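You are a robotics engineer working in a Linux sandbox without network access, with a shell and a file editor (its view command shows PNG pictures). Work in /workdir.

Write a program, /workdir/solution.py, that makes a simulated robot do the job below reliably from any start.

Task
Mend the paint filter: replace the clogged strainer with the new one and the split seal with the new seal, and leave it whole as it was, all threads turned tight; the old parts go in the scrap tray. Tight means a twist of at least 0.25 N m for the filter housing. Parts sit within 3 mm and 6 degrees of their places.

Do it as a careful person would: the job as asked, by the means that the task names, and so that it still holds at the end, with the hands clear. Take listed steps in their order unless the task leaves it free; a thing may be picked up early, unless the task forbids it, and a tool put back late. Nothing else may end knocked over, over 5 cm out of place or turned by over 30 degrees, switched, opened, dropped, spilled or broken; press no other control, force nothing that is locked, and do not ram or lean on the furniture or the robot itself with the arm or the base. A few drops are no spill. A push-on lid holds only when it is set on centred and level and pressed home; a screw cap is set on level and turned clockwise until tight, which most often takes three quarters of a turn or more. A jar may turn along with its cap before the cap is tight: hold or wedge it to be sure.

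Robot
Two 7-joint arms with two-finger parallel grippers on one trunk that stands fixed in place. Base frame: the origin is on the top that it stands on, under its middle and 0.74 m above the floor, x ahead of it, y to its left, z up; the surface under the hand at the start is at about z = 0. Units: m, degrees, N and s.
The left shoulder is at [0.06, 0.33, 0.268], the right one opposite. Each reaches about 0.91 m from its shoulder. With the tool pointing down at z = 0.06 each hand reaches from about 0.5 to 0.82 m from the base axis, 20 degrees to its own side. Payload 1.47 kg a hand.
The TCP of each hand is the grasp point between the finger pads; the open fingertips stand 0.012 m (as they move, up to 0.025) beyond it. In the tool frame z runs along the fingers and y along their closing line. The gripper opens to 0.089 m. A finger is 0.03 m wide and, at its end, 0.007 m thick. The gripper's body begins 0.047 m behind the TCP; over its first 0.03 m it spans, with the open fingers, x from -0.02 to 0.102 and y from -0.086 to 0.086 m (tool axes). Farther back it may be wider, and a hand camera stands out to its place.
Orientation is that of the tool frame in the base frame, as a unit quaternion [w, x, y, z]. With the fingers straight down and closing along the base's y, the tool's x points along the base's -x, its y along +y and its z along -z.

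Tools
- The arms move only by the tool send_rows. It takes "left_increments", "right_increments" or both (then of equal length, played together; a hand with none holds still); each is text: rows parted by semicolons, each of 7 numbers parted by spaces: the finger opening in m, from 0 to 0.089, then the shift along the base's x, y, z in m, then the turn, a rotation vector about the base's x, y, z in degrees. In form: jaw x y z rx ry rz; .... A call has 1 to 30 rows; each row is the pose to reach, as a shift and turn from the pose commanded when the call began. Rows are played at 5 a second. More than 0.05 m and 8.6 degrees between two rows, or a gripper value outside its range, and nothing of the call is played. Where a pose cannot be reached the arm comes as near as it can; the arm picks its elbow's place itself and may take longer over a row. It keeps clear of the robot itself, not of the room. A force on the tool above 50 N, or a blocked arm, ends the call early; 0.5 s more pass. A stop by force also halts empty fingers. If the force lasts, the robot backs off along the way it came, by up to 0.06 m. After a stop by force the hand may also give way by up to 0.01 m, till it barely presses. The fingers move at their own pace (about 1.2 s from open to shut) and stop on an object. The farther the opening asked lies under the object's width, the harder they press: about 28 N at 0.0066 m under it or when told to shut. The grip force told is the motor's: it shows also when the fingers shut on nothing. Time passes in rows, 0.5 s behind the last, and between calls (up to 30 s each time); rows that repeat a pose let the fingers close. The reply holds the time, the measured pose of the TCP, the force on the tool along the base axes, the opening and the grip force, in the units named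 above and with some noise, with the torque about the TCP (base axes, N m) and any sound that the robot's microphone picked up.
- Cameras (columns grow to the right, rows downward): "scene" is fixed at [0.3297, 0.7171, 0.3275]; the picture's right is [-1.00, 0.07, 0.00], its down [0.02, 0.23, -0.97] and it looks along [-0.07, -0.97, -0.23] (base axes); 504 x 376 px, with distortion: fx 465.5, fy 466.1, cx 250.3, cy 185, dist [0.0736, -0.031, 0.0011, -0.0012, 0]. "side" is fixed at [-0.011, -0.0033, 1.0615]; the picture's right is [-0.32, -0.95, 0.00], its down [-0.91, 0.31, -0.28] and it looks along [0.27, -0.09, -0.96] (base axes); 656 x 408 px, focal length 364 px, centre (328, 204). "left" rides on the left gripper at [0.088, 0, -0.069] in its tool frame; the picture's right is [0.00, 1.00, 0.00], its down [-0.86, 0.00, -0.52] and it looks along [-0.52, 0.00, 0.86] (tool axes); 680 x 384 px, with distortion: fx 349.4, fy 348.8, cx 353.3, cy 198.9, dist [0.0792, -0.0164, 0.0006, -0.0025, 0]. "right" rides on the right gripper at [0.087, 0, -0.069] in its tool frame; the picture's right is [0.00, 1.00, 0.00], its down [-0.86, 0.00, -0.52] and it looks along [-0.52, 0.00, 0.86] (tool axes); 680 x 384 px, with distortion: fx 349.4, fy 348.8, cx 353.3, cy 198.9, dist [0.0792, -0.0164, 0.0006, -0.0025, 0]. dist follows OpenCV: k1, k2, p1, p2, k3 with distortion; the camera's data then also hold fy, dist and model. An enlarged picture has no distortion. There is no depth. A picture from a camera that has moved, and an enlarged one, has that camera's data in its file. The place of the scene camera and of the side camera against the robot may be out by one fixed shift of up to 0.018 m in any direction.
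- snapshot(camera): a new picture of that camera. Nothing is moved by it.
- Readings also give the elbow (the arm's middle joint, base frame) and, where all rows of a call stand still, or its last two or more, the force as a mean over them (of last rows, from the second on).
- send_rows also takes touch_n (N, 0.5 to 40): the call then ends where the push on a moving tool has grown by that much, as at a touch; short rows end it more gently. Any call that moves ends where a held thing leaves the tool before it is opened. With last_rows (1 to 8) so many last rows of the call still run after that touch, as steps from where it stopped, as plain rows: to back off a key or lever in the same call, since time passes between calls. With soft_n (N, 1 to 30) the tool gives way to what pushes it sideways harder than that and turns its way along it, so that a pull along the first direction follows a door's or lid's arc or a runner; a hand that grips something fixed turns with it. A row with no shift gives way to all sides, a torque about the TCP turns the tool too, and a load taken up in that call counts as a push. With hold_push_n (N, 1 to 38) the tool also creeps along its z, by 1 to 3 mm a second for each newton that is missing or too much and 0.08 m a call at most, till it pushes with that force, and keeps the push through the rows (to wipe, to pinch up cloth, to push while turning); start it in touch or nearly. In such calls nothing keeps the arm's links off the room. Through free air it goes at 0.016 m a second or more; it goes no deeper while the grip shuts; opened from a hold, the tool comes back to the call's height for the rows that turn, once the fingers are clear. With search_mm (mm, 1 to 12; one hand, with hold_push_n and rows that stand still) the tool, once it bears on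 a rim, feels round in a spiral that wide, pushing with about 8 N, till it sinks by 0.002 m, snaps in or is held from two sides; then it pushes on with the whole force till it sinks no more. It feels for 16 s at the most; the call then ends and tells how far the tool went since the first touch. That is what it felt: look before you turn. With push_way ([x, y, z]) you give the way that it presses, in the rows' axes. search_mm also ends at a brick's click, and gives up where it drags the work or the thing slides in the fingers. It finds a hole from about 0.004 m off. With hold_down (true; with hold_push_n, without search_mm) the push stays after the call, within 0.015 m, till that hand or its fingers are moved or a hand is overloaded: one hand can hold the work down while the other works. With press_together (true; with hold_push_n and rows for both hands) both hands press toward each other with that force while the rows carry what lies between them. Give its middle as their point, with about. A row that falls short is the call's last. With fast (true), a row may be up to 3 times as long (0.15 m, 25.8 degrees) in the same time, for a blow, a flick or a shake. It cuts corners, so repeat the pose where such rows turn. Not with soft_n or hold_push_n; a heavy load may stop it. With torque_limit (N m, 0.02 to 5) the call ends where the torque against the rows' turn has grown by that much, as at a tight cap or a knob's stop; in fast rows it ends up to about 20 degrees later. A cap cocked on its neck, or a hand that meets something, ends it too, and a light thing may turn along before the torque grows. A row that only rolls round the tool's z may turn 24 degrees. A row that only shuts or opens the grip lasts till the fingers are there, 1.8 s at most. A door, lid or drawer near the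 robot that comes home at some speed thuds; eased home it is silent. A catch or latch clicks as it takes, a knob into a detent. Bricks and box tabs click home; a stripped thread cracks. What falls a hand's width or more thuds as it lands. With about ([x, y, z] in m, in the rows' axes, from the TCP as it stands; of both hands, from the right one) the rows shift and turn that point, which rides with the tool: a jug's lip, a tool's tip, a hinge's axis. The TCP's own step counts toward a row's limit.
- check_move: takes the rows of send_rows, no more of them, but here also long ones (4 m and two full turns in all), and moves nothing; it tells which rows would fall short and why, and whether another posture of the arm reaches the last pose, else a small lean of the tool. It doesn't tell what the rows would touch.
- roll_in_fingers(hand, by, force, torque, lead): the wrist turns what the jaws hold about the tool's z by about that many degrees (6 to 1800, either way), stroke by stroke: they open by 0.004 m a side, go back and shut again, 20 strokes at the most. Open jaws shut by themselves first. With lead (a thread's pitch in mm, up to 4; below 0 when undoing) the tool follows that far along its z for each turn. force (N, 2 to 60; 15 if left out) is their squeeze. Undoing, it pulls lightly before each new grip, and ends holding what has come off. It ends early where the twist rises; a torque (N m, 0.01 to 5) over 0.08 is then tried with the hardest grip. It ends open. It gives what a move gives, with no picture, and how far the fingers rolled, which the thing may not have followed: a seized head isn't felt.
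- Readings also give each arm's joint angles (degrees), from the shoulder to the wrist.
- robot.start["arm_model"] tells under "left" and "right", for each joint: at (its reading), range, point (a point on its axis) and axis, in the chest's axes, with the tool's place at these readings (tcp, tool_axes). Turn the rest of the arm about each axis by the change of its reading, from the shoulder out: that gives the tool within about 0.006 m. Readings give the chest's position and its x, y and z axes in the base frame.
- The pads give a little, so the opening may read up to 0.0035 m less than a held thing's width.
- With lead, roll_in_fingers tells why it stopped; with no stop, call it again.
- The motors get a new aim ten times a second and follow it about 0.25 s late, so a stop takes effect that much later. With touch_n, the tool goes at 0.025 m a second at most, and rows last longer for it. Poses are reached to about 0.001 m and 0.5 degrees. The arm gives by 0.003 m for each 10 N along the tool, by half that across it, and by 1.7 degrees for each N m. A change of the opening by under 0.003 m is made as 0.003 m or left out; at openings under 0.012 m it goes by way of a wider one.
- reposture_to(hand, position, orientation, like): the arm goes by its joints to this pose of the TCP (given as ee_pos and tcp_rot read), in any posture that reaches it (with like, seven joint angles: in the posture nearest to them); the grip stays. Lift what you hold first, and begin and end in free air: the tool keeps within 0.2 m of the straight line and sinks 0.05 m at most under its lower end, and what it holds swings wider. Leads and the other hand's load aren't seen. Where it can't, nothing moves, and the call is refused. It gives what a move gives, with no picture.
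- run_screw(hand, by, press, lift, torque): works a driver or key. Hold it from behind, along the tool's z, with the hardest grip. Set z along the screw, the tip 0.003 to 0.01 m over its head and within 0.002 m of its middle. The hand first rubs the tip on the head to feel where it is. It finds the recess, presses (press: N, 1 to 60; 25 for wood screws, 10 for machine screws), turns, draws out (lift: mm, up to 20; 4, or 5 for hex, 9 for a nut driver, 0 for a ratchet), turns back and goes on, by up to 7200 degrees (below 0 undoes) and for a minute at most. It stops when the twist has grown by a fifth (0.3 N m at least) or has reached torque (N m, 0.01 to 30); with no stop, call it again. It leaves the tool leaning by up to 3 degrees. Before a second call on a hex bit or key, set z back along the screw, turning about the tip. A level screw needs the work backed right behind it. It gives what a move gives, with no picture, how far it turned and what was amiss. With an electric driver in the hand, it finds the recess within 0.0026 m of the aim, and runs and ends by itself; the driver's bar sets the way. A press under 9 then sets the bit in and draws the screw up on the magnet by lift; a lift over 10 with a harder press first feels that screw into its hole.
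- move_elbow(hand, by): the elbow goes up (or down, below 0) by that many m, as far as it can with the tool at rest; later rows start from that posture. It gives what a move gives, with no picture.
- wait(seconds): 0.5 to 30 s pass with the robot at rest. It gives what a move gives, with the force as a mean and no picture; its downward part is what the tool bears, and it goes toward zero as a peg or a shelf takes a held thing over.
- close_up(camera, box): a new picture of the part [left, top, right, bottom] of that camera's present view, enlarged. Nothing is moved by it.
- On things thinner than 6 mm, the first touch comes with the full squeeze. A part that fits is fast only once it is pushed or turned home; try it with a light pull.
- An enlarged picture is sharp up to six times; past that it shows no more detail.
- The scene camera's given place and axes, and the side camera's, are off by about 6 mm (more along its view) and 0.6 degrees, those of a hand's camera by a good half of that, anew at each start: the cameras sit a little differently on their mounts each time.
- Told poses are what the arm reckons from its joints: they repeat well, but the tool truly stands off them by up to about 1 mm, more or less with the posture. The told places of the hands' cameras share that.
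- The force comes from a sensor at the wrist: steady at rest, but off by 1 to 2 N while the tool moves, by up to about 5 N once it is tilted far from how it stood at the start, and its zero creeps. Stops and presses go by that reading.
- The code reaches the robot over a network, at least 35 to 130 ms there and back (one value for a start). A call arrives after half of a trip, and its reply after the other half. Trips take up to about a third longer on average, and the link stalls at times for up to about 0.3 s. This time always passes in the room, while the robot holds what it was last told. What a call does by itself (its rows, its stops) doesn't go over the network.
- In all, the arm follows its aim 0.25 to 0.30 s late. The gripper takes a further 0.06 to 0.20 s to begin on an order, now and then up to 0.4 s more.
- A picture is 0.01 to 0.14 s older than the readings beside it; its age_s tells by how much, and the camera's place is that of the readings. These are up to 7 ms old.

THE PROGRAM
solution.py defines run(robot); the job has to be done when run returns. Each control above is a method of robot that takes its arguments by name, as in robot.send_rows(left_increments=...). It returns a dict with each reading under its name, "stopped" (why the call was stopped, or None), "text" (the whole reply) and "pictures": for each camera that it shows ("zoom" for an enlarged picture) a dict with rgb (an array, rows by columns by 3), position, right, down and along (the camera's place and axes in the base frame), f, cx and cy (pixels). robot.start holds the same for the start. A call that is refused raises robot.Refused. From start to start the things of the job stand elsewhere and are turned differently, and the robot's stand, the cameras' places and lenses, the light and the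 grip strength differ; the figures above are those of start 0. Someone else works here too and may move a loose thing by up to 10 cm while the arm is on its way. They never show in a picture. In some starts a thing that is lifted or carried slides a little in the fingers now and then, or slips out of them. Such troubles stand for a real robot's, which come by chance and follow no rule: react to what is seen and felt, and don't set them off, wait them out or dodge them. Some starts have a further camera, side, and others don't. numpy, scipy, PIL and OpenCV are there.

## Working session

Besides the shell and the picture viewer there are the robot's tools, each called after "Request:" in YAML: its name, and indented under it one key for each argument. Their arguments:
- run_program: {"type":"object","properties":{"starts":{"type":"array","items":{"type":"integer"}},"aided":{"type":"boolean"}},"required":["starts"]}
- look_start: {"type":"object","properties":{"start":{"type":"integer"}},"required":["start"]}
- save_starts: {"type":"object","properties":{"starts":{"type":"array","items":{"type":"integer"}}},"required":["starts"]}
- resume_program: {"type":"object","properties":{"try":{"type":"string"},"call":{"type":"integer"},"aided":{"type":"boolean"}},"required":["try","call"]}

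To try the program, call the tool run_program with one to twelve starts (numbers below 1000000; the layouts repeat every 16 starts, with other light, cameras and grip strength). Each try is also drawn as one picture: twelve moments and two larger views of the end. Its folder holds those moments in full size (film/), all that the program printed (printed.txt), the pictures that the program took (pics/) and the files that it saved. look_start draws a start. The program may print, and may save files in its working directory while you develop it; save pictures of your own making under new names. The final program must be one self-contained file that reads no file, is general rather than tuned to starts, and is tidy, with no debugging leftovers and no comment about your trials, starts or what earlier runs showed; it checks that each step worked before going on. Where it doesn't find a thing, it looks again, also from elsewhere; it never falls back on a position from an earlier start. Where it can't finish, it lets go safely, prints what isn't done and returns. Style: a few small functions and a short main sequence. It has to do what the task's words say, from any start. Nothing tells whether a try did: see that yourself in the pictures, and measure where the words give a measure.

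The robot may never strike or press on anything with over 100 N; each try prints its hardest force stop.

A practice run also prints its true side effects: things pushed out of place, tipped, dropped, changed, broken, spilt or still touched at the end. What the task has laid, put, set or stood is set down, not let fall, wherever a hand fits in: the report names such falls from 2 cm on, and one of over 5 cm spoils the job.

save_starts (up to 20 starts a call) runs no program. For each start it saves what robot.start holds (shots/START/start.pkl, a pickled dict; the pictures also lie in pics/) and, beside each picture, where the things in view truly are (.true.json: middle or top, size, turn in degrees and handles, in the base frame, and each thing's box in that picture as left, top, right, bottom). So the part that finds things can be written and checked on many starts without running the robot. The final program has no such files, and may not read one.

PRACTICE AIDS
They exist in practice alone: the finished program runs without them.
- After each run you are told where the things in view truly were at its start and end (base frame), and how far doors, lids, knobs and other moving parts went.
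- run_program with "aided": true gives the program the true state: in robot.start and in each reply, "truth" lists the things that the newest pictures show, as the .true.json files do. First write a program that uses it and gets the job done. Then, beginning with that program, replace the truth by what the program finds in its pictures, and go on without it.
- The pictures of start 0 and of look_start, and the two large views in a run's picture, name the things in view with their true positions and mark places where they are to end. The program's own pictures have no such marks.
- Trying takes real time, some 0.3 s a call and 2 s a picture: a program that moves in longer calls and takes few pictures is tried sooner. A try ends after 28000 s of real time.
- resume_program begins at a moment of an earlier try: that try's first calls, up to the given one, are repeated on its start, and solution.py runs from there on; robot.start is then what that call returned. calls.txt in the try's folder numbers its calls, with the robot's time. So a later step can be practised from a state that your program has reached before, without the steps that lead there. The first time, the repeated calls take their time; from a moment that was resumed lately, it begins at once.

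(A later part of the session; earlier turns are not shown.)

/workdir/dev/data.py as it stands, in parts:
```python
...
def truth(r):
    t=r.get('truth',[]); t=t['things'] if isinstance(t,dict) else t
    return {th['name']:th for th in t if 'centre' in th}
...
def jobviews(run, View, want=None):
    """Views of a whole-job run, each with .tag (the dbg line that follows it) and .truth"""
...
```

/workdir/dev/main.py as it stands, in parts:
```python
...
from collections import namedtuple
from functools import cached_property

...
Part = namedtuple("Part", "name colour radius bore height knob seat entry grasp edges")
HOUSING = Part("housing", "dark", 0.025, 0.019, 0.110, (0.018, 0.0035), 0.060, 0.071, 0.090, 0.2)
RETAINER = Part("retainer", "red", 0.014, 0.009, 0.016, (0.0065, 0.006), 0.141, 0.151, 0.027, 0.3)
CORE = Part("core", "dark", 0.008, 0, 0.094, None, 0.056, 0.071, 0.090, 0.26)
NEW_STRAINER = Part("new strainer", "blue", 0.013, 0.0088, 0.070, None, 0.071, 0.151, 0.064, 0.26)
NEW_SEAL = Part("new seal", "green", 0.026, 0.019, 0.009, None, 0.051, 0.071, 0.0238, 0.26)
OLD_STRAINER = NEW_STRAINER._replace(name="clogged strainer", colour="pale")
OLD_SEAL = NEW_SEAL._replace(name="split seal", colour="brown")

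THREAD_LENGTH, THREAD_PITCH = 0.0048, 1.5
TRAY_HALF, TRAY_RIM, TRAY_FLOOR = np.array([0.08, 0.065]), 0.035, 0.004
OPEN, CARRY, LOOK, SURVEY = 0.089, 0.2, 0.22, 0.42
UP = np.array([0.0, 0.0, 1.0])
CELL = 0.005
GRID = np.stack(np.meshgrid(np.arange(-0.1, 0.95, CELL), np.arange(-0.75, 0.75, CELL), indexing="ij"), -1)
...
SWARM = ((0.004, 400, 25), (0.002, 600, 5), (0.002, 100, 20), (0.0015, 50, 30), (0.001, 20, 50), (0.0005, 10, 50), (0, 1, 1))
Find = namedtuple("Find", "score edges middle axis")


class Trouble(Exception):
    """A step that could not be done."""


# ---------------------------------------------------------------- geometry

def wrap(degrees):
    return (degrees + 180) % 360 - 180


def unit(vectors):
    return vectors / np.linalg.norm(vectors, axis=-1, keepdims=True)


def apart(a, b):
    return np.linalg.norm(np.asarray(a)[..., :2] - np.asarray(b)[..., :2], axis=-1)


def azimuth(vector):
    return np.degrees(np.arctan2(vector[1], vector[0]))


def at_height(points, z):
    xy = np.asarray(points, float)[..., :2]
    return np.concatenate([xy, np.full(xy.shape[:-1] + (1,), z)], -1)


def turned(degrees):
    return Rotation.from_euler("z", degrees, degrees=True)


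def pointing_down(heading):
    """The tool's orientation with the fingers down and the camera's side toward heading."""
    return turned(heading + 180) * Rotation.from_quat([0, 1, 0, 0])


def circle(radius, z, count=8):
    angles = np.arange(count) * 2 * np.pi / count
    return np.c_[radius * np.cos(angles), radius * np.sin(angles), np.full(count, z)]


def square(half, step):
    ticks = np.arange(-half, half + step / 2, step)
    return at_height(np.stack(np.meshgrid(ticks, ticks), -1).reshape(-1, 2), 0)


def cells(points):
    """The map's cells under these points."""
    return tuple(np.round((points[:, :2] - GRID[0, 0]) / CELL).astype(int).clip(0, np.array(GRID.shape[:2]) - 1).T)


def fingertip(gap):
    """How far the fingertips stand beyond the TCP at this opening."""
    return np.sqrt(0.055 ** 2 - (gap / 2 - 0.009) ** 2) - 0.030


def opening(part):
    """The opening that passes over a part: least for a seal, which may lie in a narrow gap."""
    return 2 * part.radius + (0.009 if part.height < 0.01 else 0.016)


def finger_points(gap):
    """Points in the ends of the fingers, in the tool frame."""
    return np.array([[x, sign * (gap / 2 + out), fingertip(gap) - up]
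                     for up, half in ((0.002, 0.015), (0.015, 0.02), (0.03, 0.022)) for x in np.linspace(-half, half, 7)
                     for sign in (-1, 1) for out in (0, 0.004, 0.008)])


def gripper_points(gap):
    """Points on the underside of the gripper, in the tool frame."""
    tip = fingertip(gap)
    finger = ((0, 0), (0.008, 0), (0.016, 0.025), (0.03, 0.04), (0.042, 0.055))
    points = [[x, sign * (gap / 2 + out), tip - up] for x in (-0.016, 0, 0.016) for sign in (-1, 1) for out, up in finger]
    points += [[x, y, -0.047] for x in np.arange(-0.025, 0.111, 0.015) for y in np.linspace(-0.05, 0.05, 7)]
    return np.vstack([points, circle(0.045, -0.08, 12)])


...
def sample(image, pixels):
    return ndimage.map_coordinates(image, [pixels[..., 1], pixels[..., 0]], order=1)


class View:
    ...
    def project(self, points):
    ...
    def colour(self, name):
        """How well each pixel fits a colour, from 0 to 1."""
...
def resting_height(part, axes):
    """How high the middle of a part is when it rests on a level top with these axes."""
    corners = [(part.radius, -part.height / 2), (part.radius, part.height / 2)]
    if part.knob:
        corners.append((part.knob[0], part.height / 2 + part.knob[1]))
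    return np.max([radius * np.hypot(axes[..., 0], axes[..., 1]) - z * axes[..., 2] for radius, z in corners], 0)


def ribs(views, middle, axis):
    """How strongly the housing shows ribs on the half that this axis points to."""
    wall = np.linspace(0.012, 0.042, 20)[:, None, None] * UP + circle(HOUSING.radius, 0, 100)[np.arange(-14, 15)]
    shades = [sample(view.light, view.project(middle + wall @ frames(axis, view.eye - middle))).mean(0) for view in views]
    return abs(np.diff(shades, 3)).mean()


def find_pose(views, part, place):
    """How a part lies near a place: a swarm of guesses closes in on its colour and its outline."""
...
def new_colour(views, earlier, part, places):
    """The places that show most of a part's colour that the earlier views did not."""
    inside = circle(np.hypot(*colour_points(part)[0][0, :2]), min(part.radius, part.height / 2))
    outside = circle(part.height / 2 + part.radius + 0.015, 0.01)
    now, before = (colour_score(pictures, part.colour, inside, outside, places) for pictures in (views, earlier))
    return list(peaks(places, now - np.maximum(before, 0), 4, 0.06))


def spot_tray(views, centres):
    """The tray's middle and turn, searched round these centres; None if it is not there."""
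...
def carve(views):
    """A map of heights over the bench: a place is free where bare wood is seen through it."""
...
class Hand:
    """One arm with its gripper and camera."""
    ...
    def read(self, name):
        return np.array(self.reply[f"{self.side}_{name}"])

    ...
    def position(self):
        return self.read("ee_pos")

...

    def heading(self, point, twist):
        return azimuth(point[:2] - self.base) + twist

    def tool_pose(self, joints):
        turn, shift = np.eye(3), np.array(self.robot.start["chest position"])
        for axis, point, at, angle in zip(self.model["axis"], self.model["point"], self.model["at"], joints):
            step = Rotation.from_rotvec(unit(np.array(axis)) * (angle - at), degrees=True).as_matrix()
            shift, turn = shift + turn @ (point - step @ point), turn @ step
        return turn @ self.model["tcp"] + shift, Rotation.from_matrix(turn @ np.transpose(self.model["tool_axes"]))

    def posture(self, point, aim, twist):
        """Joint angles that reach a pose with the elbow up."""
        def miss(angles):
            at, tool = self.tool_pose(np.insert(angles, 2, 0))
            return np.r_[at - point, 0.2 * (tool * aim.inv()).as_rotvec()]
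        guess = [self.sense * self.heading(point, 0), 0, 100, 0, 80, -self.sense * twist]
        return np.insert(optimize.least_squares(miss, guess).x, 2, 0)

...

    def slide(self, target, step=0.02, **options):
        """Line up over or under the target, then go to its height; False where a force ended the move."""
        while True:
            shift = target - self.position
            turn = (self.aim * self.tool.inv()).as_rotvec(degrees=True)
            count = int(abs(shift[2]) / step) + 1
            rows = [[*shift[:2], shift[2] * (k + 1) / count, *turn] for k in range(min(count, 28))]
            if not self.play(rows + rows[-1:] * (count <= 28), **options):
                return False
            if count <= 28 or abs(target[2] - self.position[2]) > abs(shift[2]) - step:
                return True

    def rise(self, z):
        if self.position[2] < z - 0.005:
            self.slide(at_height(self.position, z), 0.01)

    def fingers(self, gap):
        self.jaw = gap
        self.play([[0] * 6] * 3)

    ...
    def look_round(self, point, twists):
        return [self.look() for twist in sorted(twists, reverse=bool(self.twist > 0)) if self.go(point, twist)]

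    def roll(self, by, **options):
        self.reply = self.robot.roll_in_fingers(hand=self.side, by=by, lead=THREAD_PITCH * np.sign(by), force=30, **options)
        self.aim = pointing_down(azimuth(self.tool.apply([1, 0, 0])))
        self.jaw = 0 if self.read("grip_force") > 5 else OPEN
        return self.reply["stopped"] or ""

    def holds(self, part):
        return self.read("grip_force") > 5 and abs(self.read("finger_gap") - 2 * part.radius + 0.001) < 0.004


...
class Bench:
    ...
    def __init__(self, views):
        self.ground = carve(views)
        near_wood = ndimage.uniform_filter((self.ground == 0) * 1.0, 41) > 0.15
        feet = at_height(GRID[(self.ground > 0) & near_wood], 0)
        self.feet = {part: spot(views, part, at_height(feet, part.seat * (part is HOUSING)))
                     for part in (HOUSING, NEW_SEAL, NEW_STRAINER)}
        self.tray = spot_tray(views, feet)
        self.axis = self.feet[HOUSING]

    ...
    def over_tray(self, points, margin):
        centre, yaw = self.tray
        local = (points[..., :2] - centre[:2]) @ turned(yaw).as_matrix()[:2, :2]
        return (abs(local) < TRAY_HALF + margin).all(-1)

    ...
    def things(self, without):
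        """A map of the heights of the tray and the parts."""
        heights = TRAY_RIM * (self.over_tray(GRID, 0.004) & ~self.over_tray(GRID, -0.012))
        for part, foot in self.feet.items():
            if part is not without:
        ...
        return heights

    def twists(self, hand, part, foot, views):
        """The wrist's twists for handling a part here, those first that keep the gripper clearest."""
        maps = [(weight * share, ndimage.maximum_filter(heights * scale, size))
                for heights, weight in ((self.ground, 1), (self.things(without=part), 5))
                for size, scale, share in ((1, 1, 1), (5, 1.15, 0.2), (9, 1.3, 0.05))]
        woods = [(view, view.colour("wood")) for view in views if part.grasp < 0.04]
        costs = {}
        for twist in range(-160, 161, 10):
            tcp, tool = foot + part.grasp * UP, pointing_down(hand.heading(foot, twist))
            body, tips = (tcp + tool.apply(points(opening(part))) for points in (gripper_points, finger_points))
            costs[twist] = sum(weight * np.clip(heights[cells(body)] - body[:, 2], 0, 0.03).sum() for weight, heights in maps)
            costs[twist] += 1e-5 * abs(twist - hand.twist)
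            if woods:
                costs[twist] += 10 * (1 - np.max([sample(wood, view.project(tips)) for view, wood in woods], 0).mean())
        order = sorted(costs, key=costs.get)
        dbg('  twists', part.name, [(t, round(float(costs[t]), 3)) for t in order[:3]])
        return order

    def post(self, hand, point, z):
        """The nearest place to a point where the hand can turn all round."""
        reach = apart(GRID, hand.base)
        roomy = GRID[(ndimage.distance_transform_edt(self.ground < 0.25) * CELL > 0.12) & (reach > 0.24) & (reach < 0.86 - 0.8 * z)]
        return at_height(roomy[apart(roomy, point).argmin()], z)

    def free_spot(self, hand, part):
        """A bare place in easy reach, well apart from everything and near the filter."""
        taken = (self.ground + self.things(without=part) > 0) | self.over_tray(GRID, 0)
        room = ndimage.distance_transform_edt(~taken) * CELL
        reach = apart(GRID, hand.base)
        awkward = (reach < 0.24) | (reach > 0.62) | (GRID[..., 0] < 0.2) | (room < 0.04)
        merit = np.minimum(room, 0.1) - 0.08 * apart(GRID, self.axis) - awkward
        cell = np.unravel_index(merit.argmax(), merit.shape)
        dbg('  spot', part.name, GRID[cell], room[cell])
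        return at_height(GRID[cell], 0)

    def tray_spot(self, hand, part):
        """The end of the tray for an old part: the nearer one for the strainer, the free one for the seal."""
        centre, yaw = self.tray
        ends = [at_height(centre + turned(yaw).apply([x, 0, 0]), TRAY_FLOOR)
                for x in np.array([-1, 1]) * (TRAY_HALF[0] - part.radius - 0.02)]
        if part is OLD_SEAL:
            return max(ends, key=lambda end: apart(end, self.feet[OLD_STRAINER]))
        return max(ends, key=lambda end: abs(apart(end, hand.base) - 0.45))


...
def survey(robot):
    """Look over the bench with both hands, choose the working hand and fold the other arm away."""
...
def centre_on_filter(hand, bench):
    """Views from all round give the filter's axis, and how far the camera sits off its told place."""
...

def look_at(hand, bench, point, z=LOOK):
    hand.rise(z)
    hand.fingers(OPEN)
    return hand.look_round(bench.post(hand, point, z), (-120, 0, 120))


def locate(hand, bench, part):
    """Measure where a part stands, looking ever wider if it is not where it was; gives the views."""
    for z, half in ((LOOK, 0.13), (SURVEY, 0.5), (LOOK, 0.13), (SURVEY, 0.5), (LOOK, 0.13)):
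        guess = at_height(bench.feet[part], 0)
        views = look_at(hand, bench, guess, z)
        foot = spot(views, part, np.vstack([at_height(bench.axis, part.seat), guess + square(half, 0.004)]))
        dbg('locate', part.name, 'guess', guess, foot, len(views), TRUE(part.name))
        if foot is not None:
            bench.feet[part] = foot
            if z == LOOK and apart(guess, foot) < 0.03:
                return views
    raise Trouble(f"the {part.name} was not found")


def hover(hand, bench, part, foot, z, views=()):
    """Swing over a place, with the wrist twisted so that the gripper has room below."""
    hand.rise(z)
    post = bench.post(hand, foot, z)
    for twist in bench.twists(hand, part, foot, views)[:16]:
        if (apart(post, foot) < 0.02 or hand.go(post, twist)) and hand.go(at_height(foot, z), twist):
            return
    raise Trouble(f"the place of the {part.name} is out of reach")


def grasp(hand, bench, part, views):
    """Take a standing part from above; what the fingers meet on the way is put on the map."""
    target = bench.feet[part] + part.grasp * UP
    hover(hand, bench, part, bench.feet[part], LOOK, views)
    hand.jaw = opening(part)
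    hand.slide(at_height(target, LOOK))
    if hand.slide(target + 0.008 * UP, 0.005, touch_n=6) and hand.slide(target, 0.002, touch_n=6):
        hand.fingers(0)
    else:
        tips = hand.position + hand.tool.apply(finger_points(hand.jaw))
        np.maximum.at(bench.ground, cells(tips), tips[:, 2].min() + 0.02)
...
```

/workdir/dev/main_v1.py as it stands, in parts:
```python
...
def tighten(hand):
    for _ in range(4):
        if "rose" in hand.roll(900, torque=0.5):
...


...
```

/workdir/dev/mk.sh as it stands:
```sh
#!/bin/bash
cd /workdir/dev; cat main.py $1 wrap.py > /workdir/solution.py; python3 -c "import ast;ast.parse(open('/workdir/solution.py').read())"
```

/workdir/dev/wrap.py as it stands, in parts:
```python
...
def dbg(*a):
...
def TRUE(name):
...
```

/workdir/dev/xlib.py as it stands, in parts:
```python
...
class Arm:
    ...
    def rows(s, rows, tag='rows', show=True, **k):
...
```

```bash
cd /workdir && python3 - <<'E'
s=open('dev/main.py').read()

def swap(old,new):
    global s
    assert s.count(old)==1,(s.count(old),old)
    s=s.replace(old,new)
def between(a,b,new):
    global s
    i=s.index(a); j=s.index(b,i) if b else len(s)
    s=s[:i]+new+s[j:]

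swap('''Find = namedtuple("Find", "score edges middle axis")
''','''Find = namedtuple("Find", "score edges middle axis")
Pose = namedtuple("Pose", "point twist pitch cost")
''')
swap('''    """A step that could not be done."""
''','''    """A step that could not be done."""


class Slipped(Exception):
    """The held part left the fingers."""
''')
between('def pointing_down(','def circle(','''def tilt(axis):
    return np.degrees(np.arccos(np.clip(axis[2], -1, 1)))


def pointing_down(heading, pitch=0):
    """The tool's orientation with the camera's side toward heading, and the fingers swung that way by pitch."""
    return Rotation.from_euler("ZYZ", [heading, 180 - pitch, 180], degrees=True) * turned(180) * turned(180)


''')
swap('''    return np.vstack([points, circle(0.045, -0.08, 12)])''','''    return np.vstack([points, *(circle(0.048, z, 12) for z in np.arange(-0.08, -0.3, -0.035))])''')
swap('''"""Points on the underside of the gripper, in the tool frame."""''','''"""Points on the gripper and the wrist, in the tool frame."""''')

between('    def heading(self, point, twist):','    def tool_pose(','''    def orientation(self, point, twist, pitch=0):
        return pointing_down(azimuth(point[:2] - self.base) + twist, pitch)

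''')
between('    def posture(self','    def slide(','''    def posture(self, point, twist, pitch=0):
        """Joint angles that reach a pose with the elbow up; None if there are none."""
        def miss(angles):
            at, tool = self.tool_pose(np.insert(angles, 2, 0))
            return np.r_[at - point, 0.2 * (tool * aim.inv()).as_rotvec()]
        aim = self.orientation(point, twist, pitch)
        guess = [self.sense * azimuth(point[:2] - self.base), 0, 100, 0, 80, -self.sense * twist]
        fit = optimize.least_squares(miss, guess, bounds=np.delete(self.model["range"], 2, 0).T)
        return np.insert(fit.x, 2, 0) if np.linalg.norm(fit.fun) < 0.002 else None

    def note(self, reply):
        """Keep a move's reply; False if the move was stopped."""
        self.reply = reply
        if "left the tool" in (reply["stopped"] or ""):
            raise Slipped
        return not reply["stopped"]

    def swing(self, point, aim, joints):
        try:
            reply = self.robot.reposture_to(hand=self.side, position=point.tolist(), like=[float(a) for a in joints],
                                            orientation=aim.as_quat(scalar_first=True).tolist())
        except self.robot.Refused:
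            return False
        self.aim = aim
        return self.note(reply)

    def go(self, point, twist, pitch=0):
        """Swing through free air to a pose; False where that did not work."""
        joints = self.posture(point, twist, pitch)
        return joints is not None and self.swing(point, self.orientation(point, twist, pitch), joints)

    def play(self, rows, **options):
        text = ";".join(" ".join(f"{value:.5f}" for value in (self.jaw, *row)) for row in rows)
        return self.note(self.robot.send_rows(**{f"{self.side}_increments": text}, **options))

''')
swap('''    def fingers(self, gap):''','''    def spin(self, twist):
        """Turn the tool on the spot."""
        by = twist - self.twist
        steps = np.linspace(0, by, int(abs(by) / 20) + 2)[1:]
        self.aim = turned(by) * self.aim
        self.play([[0, 0, 0, 0, 0, step] for step in (*steps, by)])

    def comes_away(self):
        """Pull lightly on what is held; False, with the hand back in place, if it is fast."""
        start = self.position
        loose = self.slide(start + 0.012 * UP, 0.002, touch_n=7)
        if not loose:
            self.slide(start, 0.002)
        return loose

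    def fingers(self, gap):''')
between('    def roll(self','    def holds(','''    def tighten(self):
        """Roll what is held clockwise; gives how far it went until the twist rose, or 0 if it never did."""
        rolled = 0
        for _ in range(6):
            self.note(self.robot.roll_in_fingers(hand=self.side, by=900, lead=THREAD_PITCH, force=30, torque=TIGHT))
            self.aim, self.jaw = pointing_down(azimuth(self.tool.apply([1, 0, 0]))), OPEN
            rolled += self.reply["fingers rolled"]
            if "rose" in (self.reply["stopped"] or ""):
                return rolled
        return 0

''')
swap("THREAD_LENGTH, THREAD_PITCH = 0.0048, 1.5","THREAD_LENGTH, THREAD_PITCH, TIGHT = 0.0048, 1.5, 0.5")
swap('''        self.ground = carve(views)
''','''        self.views, self.ground = views, carve(views)
''')
between('    def twists(self','    def post(','''    def by_room(self, hand, part, poses, views):
        """These poses for handling a part, those first that keep the gripper clearest."""
        maps = [(weight * share, ndimage.maximum_filter(heights * scale, size))
                for heights, weight in ((self.ground, 1), (self.things(without=part), 5))
                for size, scale, share in ((1, 1, 1), (5, 1.15, 0.2), (9, 1.3, 0.05))]
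        woods = [(view, view.colour("wood")) for view in views]
        gripper, fingers = gripper_points(opening(part)), finger_points(opening(part))

        def cost(pose):
            tool = hand.orientation(pose.point, pose.twist, pose.pitch)
            body, tips = pose.point + tool.apply(gripper), pose.point + tool.apply(fingers)
            clash = sum(weight * np.clip(heights[cells(body)] - body[:, 2], 0, 0.03).sum() for weight, heights in maps)
            if woods and tips[:, 2].min() < 0.02:
                clash += 10 * (1 - np.max([sample(wood, view.project(tips)) for view, wood in woods], 0).mean())
            return pose.cost + clash + 1e-5 * abs(pose.twist - hand.twist)
        dbg('  poses', part.name, [(round(p.twist), round(p.pitch), round(float(cost(p)), 3)) for p in sorted(poses, key=cost)[:3]])
        return sorted(poses, key=cost)

''')
between('    def free_spot(','    def tray_spot(','''    def free_spots(self, hand, part, near, far):
        """Bare places this near and far from the shoulder, each with a cost: least for room, close to the filter."""
        taken = (self.ground + self.things(without=part) > 0) | self.over_tray(GRID, 0)
        room, spots = (ndimage.distance_transform_edt(~taken) * CELL)[::4, ::4], at_height(GRID[::4, ::4], 0)
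        reach = apart(spots, hand.base)
        costs = 0.08 * apart(spots, self.axis) - np.minimum(room, 0.1)
        usable = (near < reach) & (reach < far) & (spots[..., 0] > 0.2) & (room > 0.035)
        return sorted(zip(spots[usable], costs[usable]), key=lambda spot: spot[1])

''')
between('def look_at(',None,'''def look_at(hand, bench, point, z=LOOK):
    hand.rise(z)
    hand.fingers(OPEN)
    return hand.look_round(bench.post(hand, point, z), (-120, 0, 120))


def search(hand, bench, part):
    """Look over the bench for a part that may have fallen; gives how it lies and the views."""
    last, seat = bench.feet[part], at_height(bench.axis, part.seat)
    free = (bench.ground < 0.1) & ((bench.things(without=part) == 0) | bench.over_tray(GRID, 0.004))
    for lookout in (last, *(last + circle(0.25, 0, 4))):
        views = look_at(hand, bench, lookout, SURVEY)
        places = at_height(GRID[free & (apart(GRID, hand.position) < 0.5)], 0)
        leads = new_colour(views, bench.views, part, places) + [(place, 0.6) for place in (at_height(last, 0), seat)]
        finds = [(find_pose(views, part, place), novelty, place[2]) for place, novelty in leads]
        far, novelty, floor = max(finds, key=lambda find: find[0].score * find[1])
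        dbg('far', part.name, far.score * novelty, far.middle, TRUE(part.name))
        if far.score * novelty > 0.015:
            views = look_at(hand, bench, far.middle)
            near = find_pose(views, part, at_height(far.middle, floor))
            dbg('near', part.name, near.score, near.edges, near.middle, tilt(near.axis), azimuth(near.axis), TRUE(part.name))
            if near.edges > 0.8 * part.edges:
                return near, views
    raise Trouble(f"the {part.name} was not found")


def locate(hand, bench, part, in_doubt):
    """Measure where the foot of a part is; gives its axis and the views."""
    guess = bench.feet[part]
    if not in_doubt:
        if apart(guess, bench.axis) < 0.005:
            return UP, ()
        views = look_at(hand, bench, guess)
        foot = spot(views, part, guess + square(0.02, 0.004))
        dbg('locate', part.name, 'guess', guess, foot, len(views), TRUE(part.name))
        if foot is not None:
            bench.feet[part] = foot
            return UP, views
    find, views = search(hand, bench, part)
    foot = find.middle - find.axis * part.height / 2
    if tilt(find.axis) < 12:
        level = part.seat if apart(foot, bench.axis) < 0.005 else 0
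        upright = spot(views, part, at_height(foot, level)[None]) if abs(foot[2] - level) < 0.007 else None
        bench.feet[part] = foot if upright is None else upright
        return UP, views
    bench.feet[part] = foot
    return find.axis, views


def from_above(point):
    return [Pose(point, twist, 0, 0) for twist in range(-160, 161, 10)]


def hover(hand, bench, part, poses, z, views=()):
    """Swing over that one of these poses which leaves the gripper most room, and give it."""
    hand.rise(z)
    for pose in bench.by_room(hand, part, poses, views)[:60]:
        over, post = at_height(pose.point, z), bench.post(hand, pose.point, z)
        if all(hand.posture(point, pose.twist, pose.pitch) is not None for point in (over, pose.point)):
            direct = apart(post, over) < 0.02 and not pose.pitch
            if (direct or hand.go(post, pose.twist)) and hand.go(over, pose.twist, pose.pitch):
                return pose
    raise Trouble(f"the place of the {part.name} is out of reach")


def grasp(hand, bench, part, poses, views=(), middle=0):
    """Take a part; what the fingers meet before they are down by its middle is put on the map."""
    target = hover(hand, bench, part, poses, LOOK, views).point
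    hand.jaw = opening(part)
    hand.slide(at_height(target, LOOK))
    there = hand.slide(target + 0.008 * UP, 0.005, touch_n=6) and hand.slide(target, 0.002, touch_n=6)
    tips = hand.position + hand.tool.apply(finger_points(hand.jaw))
    if there or tips[:, 2].min() < middle:
        hand.fingers(0)
    else:
        np.maximum.at(bench.ground, cells(tips), tips[:, 2].min() + 0.02)
    dbg('grasp', part.name, hand.holds(part), 'off', (hand.position - target) * 1000, 'F', hand.tool.inv().apply(hand.read('contact_force')))
    return hand.holds(part)


def lower(hand, bench, part, poses, near=0.02):
    """Carry the held part to one of these poses and lower it until it touches; gives how far over the pose that was."""
    target = hover(hand, bench, part, poses, CARRY + part.grasp).point
    if hand.slide(target + near * UP, 0.005, touch_n=4):
        hand.slide(target - 0.008 * UP, 0.0015, touch_n=3)
    dbg('touch', part.name, (hand.position[2] - target[2]) * 1000)
    return hand.position[2] - target[2]


def let_go(hand, bench, part):
    """Open the fingers and rise; shutting them again shows whether the part stayed behind."""
    if not hand.holds(part):
        raise Slipped
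    start = hand.position
    bench.feet[part] = at_height(bench.axis, part.seat) if apart(start, bench.axis) < 0.015 else at_height(start, 0)
    for extra in (0, 0.012, 0.024):
        hand.fingers(min(opening(part) + extra, OPEN))
        hand.slide(start + 0.07 * UP, 0.01)
        hand.fingers(0)
        dbg('let go', part.name, not hand.holds(part), bench.feet[part])
        if not hand.holds(part):
            return
        hand.slide(start - 0.01 * UP, 0.003, touch_n=3)
    raise Trouble(f"the {part.name} clings to the fingers")


def park(hand, bench, part):
    spots = bench.free_spots(hand, part, 0.24, 0.62)[:4]
    lower(hand, bench, part, [pose._replace(cost=cost) for spot, cost in spots for pose in from_above(spot + part.grasp * UP)])
    let_go(hand, bench, part)
    return True


def scrap(hand, bench, part):
    """Put an old part in the tray, and see that the tray is still round it."""
    if lower(hand, bench, part, from_above(bench.tray_spot(hand, part) + part.grasp * UP)) < 0.018:
        let_go(hand, bench, part)
    else:
        park(hand, bench, part)
    centre, _ = bench.tray
    bench.tray = spot_tray(look_at(hand, bench, centre), centre + square(0.13, 0.01))
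    dbg('tray', bench.tray, TRUE('scrap tray'))
    if bench.tray is None:
        raise Trouble("the tray was not found")
    return bench.over_tray(bench.feet[part], -part.radius)


def insert(hand, bench, part):
    """Lower a part into the filter; if it does not go home, park it to take it afresh."""
    rest = part.seat + THREAD_LENGTH * (part is HOUSING)
    target = at_height(bench.axis, rest + part.grasp)
    if lower(hand, bench, part, from_above(target), part.entry - rest + 0.015) > 0.003 and hand.holds(part):
        hand.play([[0] * 6] * 5, hold_push_n=6, search_mm=3)
        dbg('searched', part.name, (hand.position - target) * 1000)
        hand.slide(at_height(hand.position, target[2] - 0.006), 0.0015, touch_n=3)
        dbg('touch', part.name, (hand.position - target) * 1000)
    if hand.holds(part) and abs(hand.position[2] - target[2]) > 0.003:
        return not park(hand, bench, part)
    let_go(hand, bench, part)
    return True


def take_off(hand, bench, part):
    """Turn the housing anticlockwise, stroke by stroke, until it comes away under a light pull, and park it."""
    for _ in range(12):
        if hand.comes_away():
            return park(hand, bench, part)
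        hand.fingers(opening(part))
        hand.spin(-120)
        hand.fingers(0)
        hand.spin(120)
    raise Trouble("the housing does not come off")


def screw_on(hand, bench, part):
    """Set the housing on and tighten it; it has to take its whole thread before the twist rises."""
    if not (insert(hand, bench, part) and grasp(hand, bench, part, from_above(bench.feet[part] + part.grasp * UP))):
        return False
    rolled = hand.tighten()
    dbg('tight', rolled, rolled > 0)
    if rolled < 800:
        hand.fingers(0)
        return not take_off(hand, bench, part)
    hand.rise(SURVEY)
    return True


def fallen_grips(hand, part, middle, axis):
    """Poses that take a fallen part across its upper end; those cost more from which it cannot be swung upright."""
    poses = []
    for top in (axis,) if part.knob or tilt(axis) < 70 else (axis, -axis):
        grip = middle + top * (max(0.7 * part.height, 0.016) - part.height / 2)
        twist = azimuth(top) - azimuth(grip[:2] - hand.base)
        ways = [(twist, -15, 0), (twist, 0, 0.05), (twist + 180, 0, 0.5)]
        if abs(top[2]) > 0.96:
            ways = [(pose.twist, -15, 0) for pose in from_above(grip)]
        for twist, pitch, cost in ways:
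            along = hand.orientation(grip, twist, pitch).apply(UP)
            tip = grip + 0.012 * along
            tip[2] = max(tip[2], 0.002 + 0.015 * np.sin(np.radians(-pitch)))
            poses.append(Pose(tip - fingertip(2 * part.radius) * along, wrap(twist), pitch, cost))
    return poses


def stand_up(hand, bench, part, axis, views):
    """Take a fallen part and set it down nearer to upright, by a quarter turn of the hand at most."""
    middle = bench.feet[part] + axis * part.height / 2
    if not (grasp(hand, bench, part, fallen_grips(hand, part, middle, axis), views, middle[2]) and hand.comes_away()):
        return
    middle, axis = hand.tool.inv().apply([middle - 0.012 * UP * 0 - hand.position + 0.012 * UP, axis])
    axis *= 1 if part.knob or axis[0] > 0 or axis[2] < -0.5 else -1
    pitch = np.degrees(np.arctan2(axis[0], -axis[2]))
    pitch = 0 if -135 < pitch < -30 else np.clip(pitch % 360 - 90 if abs(pitch) > 115 else pitch, -30, 90 if part.height > 0.05 else 60)
    middle, axis = pointing_down(0, pitch).apply([middle, axis])
    height = resting_height(part, axis) - middle[2]
    dbg('tip', part.name, pitch, height, axis)
    lower(hand, bench, part, [Pose(at_height(spot, height), twist, pitch, cost)
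                              for spot, cost in bench.free_spots(hand, part, 0.38, 0.58)[::3] for twist in (-90, -65, 65, 90)])
    let_go(hand, bench, part)
    hand.rise(CARRY + 0.07)
    hand.go(hand.position, np.sign(hand.twist) * 90)


def move(hand, bench, part, put):
    """Take a part and put it somewhere, starting afresh whenever it was missed, lost or misplaced."""
    for attempt in range(10):
        try:
            axis, views = locate(hand, bench, part, in_doubt=attempt > 0)
            middle = bench.feet[part] + axis * part.height / 2
            if put is scrap and bench.over_tray(middle, -0.012) and middle[2] < TRAY_RIM + 0.01:
                return
            if axis is not UP:
                stand_up(hand, bench, part, axis, views)
            elif grasp(hand, bench, part, from_above(bench.feet[part] + part.grasp * UP), views) and put(hand, bench, part):
                return
        except Slipped:
            bench.feet[part] = at_height(hand.position, 0)
            dbg('slipped', part.name, hand.position)
        hand.fingers(opening(part))
    raise Trouble(f"the {part.name} could not be put in its place")


def withdraw(hand):
    """Set down whatever is still held, and take the hand away."""
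    with suppress(Slipped):
        if hand.read("grip_force") > 5 and hand.read("finger_gap") > 0.005:
            hand.slide(at_height(hand.position, 0.02), 0.005, touch_n=4)
    hand.fingers(min(hand.read("finger_gap") + 0.012, OPEN))
    hand.rise(SURVEY)


STEPS = [(HOUSING, take_off), (RETAINER, park), (OLD_STRAINER, scrap), (CORE, park), (OLD_SEAL, scrap),
         (NEW_SEAL, insert), (CORE, insert), (NEW_STRAINER, insert), (RETAINER, insert), (HOUSING, screw_on)]


def run(robot):
    hand, steps = None, list(STEPS)
    try:
        hand, bench = survey(robot)
        dbg('survey', hand.side, *[(p.name, np.round(f, 3), TRUE(p.name)) for p, f in bench.feet.items()], bench.tray, TRUE('scrap tray'))
        centre_on_filter(hand, bench)
        while steps:
            move(hand, bench, *steps[0])
            steps.pop(0)
    except (Trouble, robot.Refused) as trouble:
        if hand:
            withdraw(hand)
        print(f"Stopped: {trouble}. Not done:", ", ".join(f"{put.__name__.replace('_', ' ')} the {part.name}" for part, put in steps))
''')
swap("from functools import cached_property","from contextlib import suppress\nfrom functools import cached_property")
swap('''Rotation.from_euler("ZYZ", [heading, 180 - pitch, 180], degrees=True) * turned(180) * turned(180)''','''Rotation.from_euler("ZXY", [heading, 180, pitch], degrees=True)''')
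swap("middle - 0.012 * UP * 0 - hand.position + 0.012 * UP","middle + 0.012 * UP - hand.position")
open('dev/main.py','w').write(s)
E
cd dev && python3 -c "
from main import *
print(pointing_down(0).as_matrix().round(2), pointing_down(90,30).as_matrix().round(2))
print((turned(40+180)*Rotation.from_quat([0,1,0,0])*Rotation.from_euler('y',25,degrees=True)*pointing_down(40,25).inv()).magnitude())"
```

```text
[[ 1.  0.  0.]
 [ 0. -1. -0.]
 [ 0.  0. -1.]] [[ 0.    1.    0.  ]
 [ 0.87 -0.    0.5 ]
 [ 0.5   0.   -0.87]]
1.3092278833360675e-16
```

```bash
cd /workdir && python3 - <<'E'
s=open('dev/main.py').read()
def swap(old,new):
    global s
    assert s.count(old)==1,(s.count(old),old)
    s=s.replace(old,new)
swap('''        leads = new_colour(views, bench.views, part, places) + [(place, 0.6) for place in (at_height(last, 0), seat)]
''','''        leads = new_colour(views, () if part in (NEW_SEAL, NEW_STRAINER) else bench.views, part, places) + [(seat, 0.6)]
''')
open('dev/main.py','w').write(s)
E
cat > dev/slipper.py <<'E'

# ---- practice: let parts fall at a random moment of a carry ----
_SLIP = {'at': None, 'done': set()}
_lower, _play, _swing, _move = lower, Hand.play, Hand.swing, move
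def _fall(hand, way):
    keep = hand.jaw; hand.jaw = min(float(hand.read('finger_gap')) + 0.012, OPEN); _SLIP['at'] = None
    _play(hand, [[*(way * (k + 1) * 0.02), 0, 0, 0] for k in range(3)]); hand.jaw = 0; _play(hand, [[0] * 6] * 3)
    dbg('INJECTED', hand.position)
    raise Slipped
def lower(hand, bench, part, poses, near=0.02):
    if _SLIP['want'] and _SLIP['step'] not in _SLIP['done']:
        _SLIP['done'].add(_SLIP['step']); _SLIP['at'] = float(hand.reply['clock']) + _SLIP['rng'].uniform(0.8, 10.5)
    try: return _lower(hand, bench, part, poses, near)
    finally: _SLIP['at'] = None
def _p(self, rows, **o):
    if _SLIP['at'] is not None:
        n = int((_SLIP['at'] - float(self.reply['clock'])) / 0.2)
        if n < len(rows):
            if n > 0: _play(self, rows[:n], **o)
            _fall(self, np.zeros(3))
    return _play(self, rows, **o)
def _s(self, point, aim, joints):
    if _SLIP['at'] is not None and _SLIP['at'] - float(self.reply['clock']) < 2.5 and apart(point, self.position) > 0.07:
        way = unit(point - self.position); f = np.clip((_SLIP['at'] - float(self.reply['clock'])) / 2.5, 0.05, 1)
        _swing(self, self.position + f * (point - 0.06 * way - self.position), aim, joints)
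        _fall(self, way)
    return _swing(self, point, aim, joints)
Hand.play, Hand.swing = _p, _s
def move(hand, bench, part, put):
    if 'rng' not in _SLIP: _SLIP['rng'] = np.random.default_rng(int(abs(hand.robot.start['pictures']['left']['position'][0]) * 1e6) + int(_time.time()))
    _SLIP['step'] = (part.name, put.__name__); _SLIP['want'] = _SLIP['rng'].random() < CHANCE
    dbg('STEP', *_SLIP['step'])
    _move(hand, bench, part, put)
CHANCE = 0.4
E
cat > /tmp/s.py <<'E'
import sys,time,types; sys.path.insert(0,'/workdir/dev')
from data import *
import main; from main import *
log=[]
main.dbg=lambda *a:log.append(a)
P={p.name:p for p in (HOUSING,RETAINER,CORE,NEW_STRAINER,NEW_SEAL)}
for run in sorted(glob.glob('/workdir/runs/018_*'))[int(sys.argv[1])::2]:
    run=run.split('/')[-1]
    V=jobviews(run,View,'locate'); tags=list(dict.fromkeys(v.tag for v in V))
    for tag in tags:
        U=[u for u in V if u.tag==tag]; part=P[tag[7:tag.index(' guess')]]; t=U[-1].truth.get(part.name)
        if not t or t['tilt']>5 or U[0].tcp[2]>0.3 or len(U)!=3: continue
        c=np.array(t['centre']); log.clear(); foot=spot(U,part,at_height(c,0)+[0.004,0.004,0]+square(0.02,0.004)); e=max([l[4] for l in log]+[0])
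        f=find_pose(U,part,at_height(c,0)+[0.003,0.003,0])
        print(part.name.ljust(13),run[-2:],'spot',None if foot is None else np.round((foot-c)[:2]*1000,1),round(e,2),'| pose tilt',round(tilt(f.axis)),np.round((f.middle-at_height(c,part.height/2))*1000,1),round(f.edges,2),np.round([ribs(U,f.middle,a) for a in (f.axis,-f.axis)],3) if part is HOUSING else '')
E
(python3 /tmp/s.py 0 > /tmp/w0.txt & python3 /tmp/s.py 1 > /tmp/w1.txt; wait); cat /tmp/w0.txt /tmp/w1.txt | sort | sed -E 's/ +/ /g'
```

```text
core 32 spot [-0.4 -0.4] 0.46 | pose tilt 0 [-0.5 -0.4 -0. ] 0.41 
core 33 spot [-1.2 1. ] 0.38 | pose tilt 0 [-1.2 0.5 -0.6] 0.34 
core 34 spot [ 1.2 -0.4] 0.43 | pose tilt 1 [ 1.3 -0.6 -0. ] 0.37 
core 34 spot [-0.2 0.6] 0.43 | pose tilt 0 [ 0.8 0.5 -0.1] 0.36 
core 36 spot [-0.2 -0.4] 0.41 | pose tilt 1 [-0.5 -0.4 -0.1] 0.35 
core 37 spot [0. 0.2] 0.45 | pose tilt 0 [-0.1 0.4 -1.3] 0.4 
core 38 spot [-1.6 0.6] 0.44 | pose tilt 0 [-0.3 0.1 -0.2] 0.35 
core 39 spot [-0.6 0.8] 0.4 | pose tilt 0 [-0.8 1. -2. ] 0.36 
core 43 spot [-1.8 1.4] 0.43 | pose tilt 1 [-1.5 1.4 0.4] 0.34 
core 44 spot [-1.2 1.2] 0.4 | pose tilt 0 [-1.9 0.4 -0.1] 0.33 
core 46 spot [0.4 1.2] 0.4 | pose tilt 0 [ 0.6 0.4 -0.9] 0.34 
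core 47 spot [-1.8 0.2] 0.39 | pose tilt 1 [-1.5 -0.6 -1.7] 0.35 
housing 32 spot [-1. -0.6] 0.25 | pose tilt 0 [-1.3 -0.3 -0.3] 0.23 [0.046 0.015]
housing 33 spot [-1.2 0. ] 0.24 | pose tilt 0 [-1.1 -0.2 0.2] 0.22 [0.039 0.014]
housing 34 spot [ 0.4 -0.2] 0.25 | pose tilt 1 [ 0.9 -0.5 1.5] 0.23 [0.042 0.007]
housing 36 spot [-0.4 -0.4] 0.24 | pose tilt 0 [-0.6 -0.6 0.2] 0.22 [0.036 0.013]
housing 37 spot [-0.8 0.8] 0.26 | pose tilt 0 [-0.8 0.8 0.2] 0.24 [0.042 0.006]
housing 38 spot [-0.6 0.2] 0.23 | pose tilt 2 [-0.8 -0.9 0.8] 0.22 [0.05 0.019]
housing 39 spot [-0.8 0.4] 0.23 | pose tilt 0 [-0.2 0.6 -0.4] 0.22 [0.039 0.014]
housing 43 spot [-1.4 0.4] 0.23 | pose tilt 1 [-1.3 -0.3 0.6] 0.22 [0.042 0.009]
housing 44 spot [-0.2 0.2] 0.21 | pose tilt 2 [-1.3 -0.4 0.3] 0.2 [0.058 0.021]
housing 47 spot [-2. -0.2] 0.22 | pose tilt 0 [-1.9 -0.7 -0.3] 0.22 [0.042 0.016]
new seal 32 spot [-0.8 -0.4] 0.56 | pose tilt 1 [-0.8 -0.4 0.4] 0.5 
new seal 33 spot [-1.4 0.8] 0.52 | pose tilt 1 [-1.4 0.7 0.6] 0.47 
new seal 34 spot [2.2 0.2] 0.55 | pose tilt 5 [1.8 0.3 2.4] 0.49 
new seal 36 spot [-0.8 0. ] 0.53 | pose tilt 0 [-0.5 -0.1 -1.2] 0.47 
new seal 37 spot [-0.2 1.4] 0.57 | pose tilt 0 [ 0. 1.3 -0.2] 0.5 
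new seal 38 spot [-0.8 0.4] 0.56 | pose tilt 9 [0.9 1.6 4.1] 0.45 
new seal 39 spot [-1.6 0.6] 0.53 | pose tilt 1 [-0.9 0.6 -3.3] 0.47 
new seal 43 spot [-1.4 -0.6] 0.53 | pose tilt 6 [-1.6 -1.2 2.6] 0.44 
new seal 44 spot [ 0.4 -1. ] 0.52 | pose tilt 6 [ 0.5 -2.7 2.5] 0.48 
new seal 44 spot [-0.4 0.4] 0.53 | pose tilt 5 [-0.8 -0.2 2.3] 0.45 
new seal 44 spot [-1.2 1. ] 0.53 | pose tilt 7 [-1.6 0.5 3.2] 0.44 
new seal 46 spot [1.2 0. ] 0.54 | pose tilt 1 [ 0.9 0.7 -1.2] 0.46 
new seal 47 spot [-1.8 -0.4] 0.52 | pose tilt 1 [-1.6 -0.6 0.3] 0.46 
new strainer 32 spot [-1.4 -0.2] 0.41 | pose tilt 1 [-1.7 -0.4 -4.1] 0.36 
new strainer 33 spot [-0.8 1.4] 0.37 | pose tilt 1 [-1. 1.7 -2. ] 0.32 
new strainer 34 spot [ 1.4 -0.4] 0.38 | pose tilt 1 [ 1.2 -0.7 -0.3] 0.34 
new strainer 34 spot [1.6 0.4] 0.39 | pose tilt 0 [ 1.6 0.3 -0.3] 0.35 
new strainer 36 spot [ 0.4 -0.6] 0.35 | pose tilt 1 [ 0.6 -0.2 -5. ] 0.31 
new strainer 37 spot [0.6 0.8] 0.46 | pose tilt 2 [ 1.1 1.3 -4.3] 0.33 
new strainer 38 spot [-2.6 0.8] 0.44 | pose tilt 1 [-1.9 0.8 0.4] 0.34 
new strainer 39 spot [-0.6 0.2] 0.39 | pose tilt 1 [-0.2 1.4 -6.7] 0.32 
new strainer 43 spot [0. 1.] 0.4 | pose tilt 1 [0.2 0.9 0.5] 0.34 
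new strainer 44 spot [-0.4 0.2] 0.4 | pose tilt 1 [-0.5 -0. -0. ] 0.34 
new strainer 46 spot [1.2 1.2] 0.37 | pose tilt 1 [ 0.1 2.6 -3. ] 0.32 
new strainer 47 spot [-1.4 0.2] 0.37 | pose tilt 1 [-1.5 0.8 -1.6] 0.32 
retainer 32 spot [-1.2 -0.6] 0.44 | pose tilt 1 [-0.9 -0.7 -0.2] 0.4 
retainer 33 spot [-0.6 0.6] 0.4 | pose tilt 1 [-0.6 0.5 0. ] 0.36 
retainer 34 spot [0.2 0. ] 0.43 | pose tilt 4 [0.2 0.3 1.8] 0.37 
retainer 36 spot [ 0.6 -0.8] 0.41 | pose tilt 0 [ 0.6 -0.2 -0.6] 0.36 
retainer 37 spot [0.2 1. ] 0.46 | pose tilt 0 [ 0.5 1.2 -0.4] 0.39 
retainer 38 spot [0.4 1.6] 0.43 | pose tilt 8 [-1. 0.9 4.1] 0.36 
retainer 39 spot [0.2 0.2] 0.4 | pose tilt 1 [-0.1 0.6 -3. ] 0.35 
retainer 43 spot [-0.8 0.2] 0.42 | pose tilt 6 [-0.4 -0.3 3.6] 0.35 
retainer 44 spot [0.4 0.2] 0.4 | pose tilt 6 [-0.5 -0. 1.8] 0.34 
retainer 47 spot [-1. 0.] 0.4 | pose tilt 2 [-1.1 0.2 0.7] 0.35 
```

```bash
cd /workdir && python3 - <<'E'
s=open('dev/main.py').read()
def swap(old,new):
    global s
    assert s.count(old)==1,(s.count(old),old)
    s=s.replace(old,new)
swap("0.060, 0.071, 0.090, 0.2)","0.060, 0.071, 0.090, 0.17)")
swap("    if tilt(find.axis) < 12:","    if np.radians(tilt(find.axis)) * (part.height + part.radius) < 0.009:")
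open('dev/main.py','w').write(s)
E
dev/mk.sh slipper.py
```

```text
(no output)
```

Request:
run_program:
  starts: [48,49]
  aided: true

```text
start 48: the program ran to its end; ended at 242 s after 122 calls; force stops 0; side effects: none; picture: runs/019_start48/film.png
truly, at the start (base frame, m): new seal middle [0.158, -0.12, 0.005], turned -99.0 degrees; new strainer middle [0.338, -0.218, 0.035], turned -60.0 degrees; filter housing middle [0.25, -0.22, 0.117], turned -90.0 degrees; split seal middle [0.25, -0.22, 0.056], turned -90.0 degrees; scrap tray top [0.16, 0.12, 0.004], turned -90.0 degrees; leaflet middle [0.538, 0.039, 0.133], turned -93.0 degrees; scrap tray middle [0.16, 0.12, 0.018], turned -90.0 degrees
truly, at the end (base frame, m): filter core middle [0.25, -0.221, 0.104], turned -90.0 degrees; new seal middle [0.158, -0.12, 0.005], turned -99.0 degrees; new strainer middle [0.338, -0.218, 0.035], turned -60.0 degrees; filter retainer middle [0.34, 0.129, 0.011], turned -25.0 degrees; filter housing middle [0.301, -0.051, 0.057], turned -17.0 degrees; clogged strainer middle [0.25, -0.22, 0.106], turned -89.0 degrees; split seal middle [0.25, -0.22, 0.056], turned -90.0 degrees; scrap tray top [0.16, 0.12, 0.004], turned -90.0 degrees
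Stopped: the place of the clogged strainer is out of reach. Not done: scrap the clogged strainer, park the core, scrap the split seal, insert the new seal, insert the core, insert the new strainer, insert the retainer, screw on the housing

start 49: the program ran to its end; ended at 1174 s after 507 calls; force stops 0; side effects: none; picture: runs/019_start49/film.png
truly, at the start (base frame, m): new seal middle [0.585, -0.059, 0.005], turned 26.0 degrees; new strainer middle [0.349, 0.003, 0.035], turned -29.0 degrees; filter housing middle [0.57, 0.05, 0.117], turned 0.0 degrees; split seal middle [0.57, 0.05, 0.056], turned 0.0 degrees; scrap tray top [0.23, -0.04, 0.004], turned 0.0 degrees; scrap tray middle [0.23, -0.04, 0.018], turned 0.0 degrees; leaflet middle [0.721, 0.194, 0.235], turned -36.0 degrees
truly, at the end (base frame, m): new seal middle [0.57, 0.05, 0.056], turned 14.0 degrees; new strainer middle [0.57, 0.05, 0.106], turned -144.0 degrees; filter housing middle [0.57, 0.05, 0.117], turned 96.0 degrees; clogged strainer middle [0.181, -0.037, 0.039], turned 68.0 degrees; split seal middle [0.266, -0.044, 0.009], turned 87.0 degrees; scrap tray top [0.23, -0.04, 0.004], turned 0.0 degrees; leaflet middle [0.721, 0.194, 0.235], turned -36.0 degrees
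```

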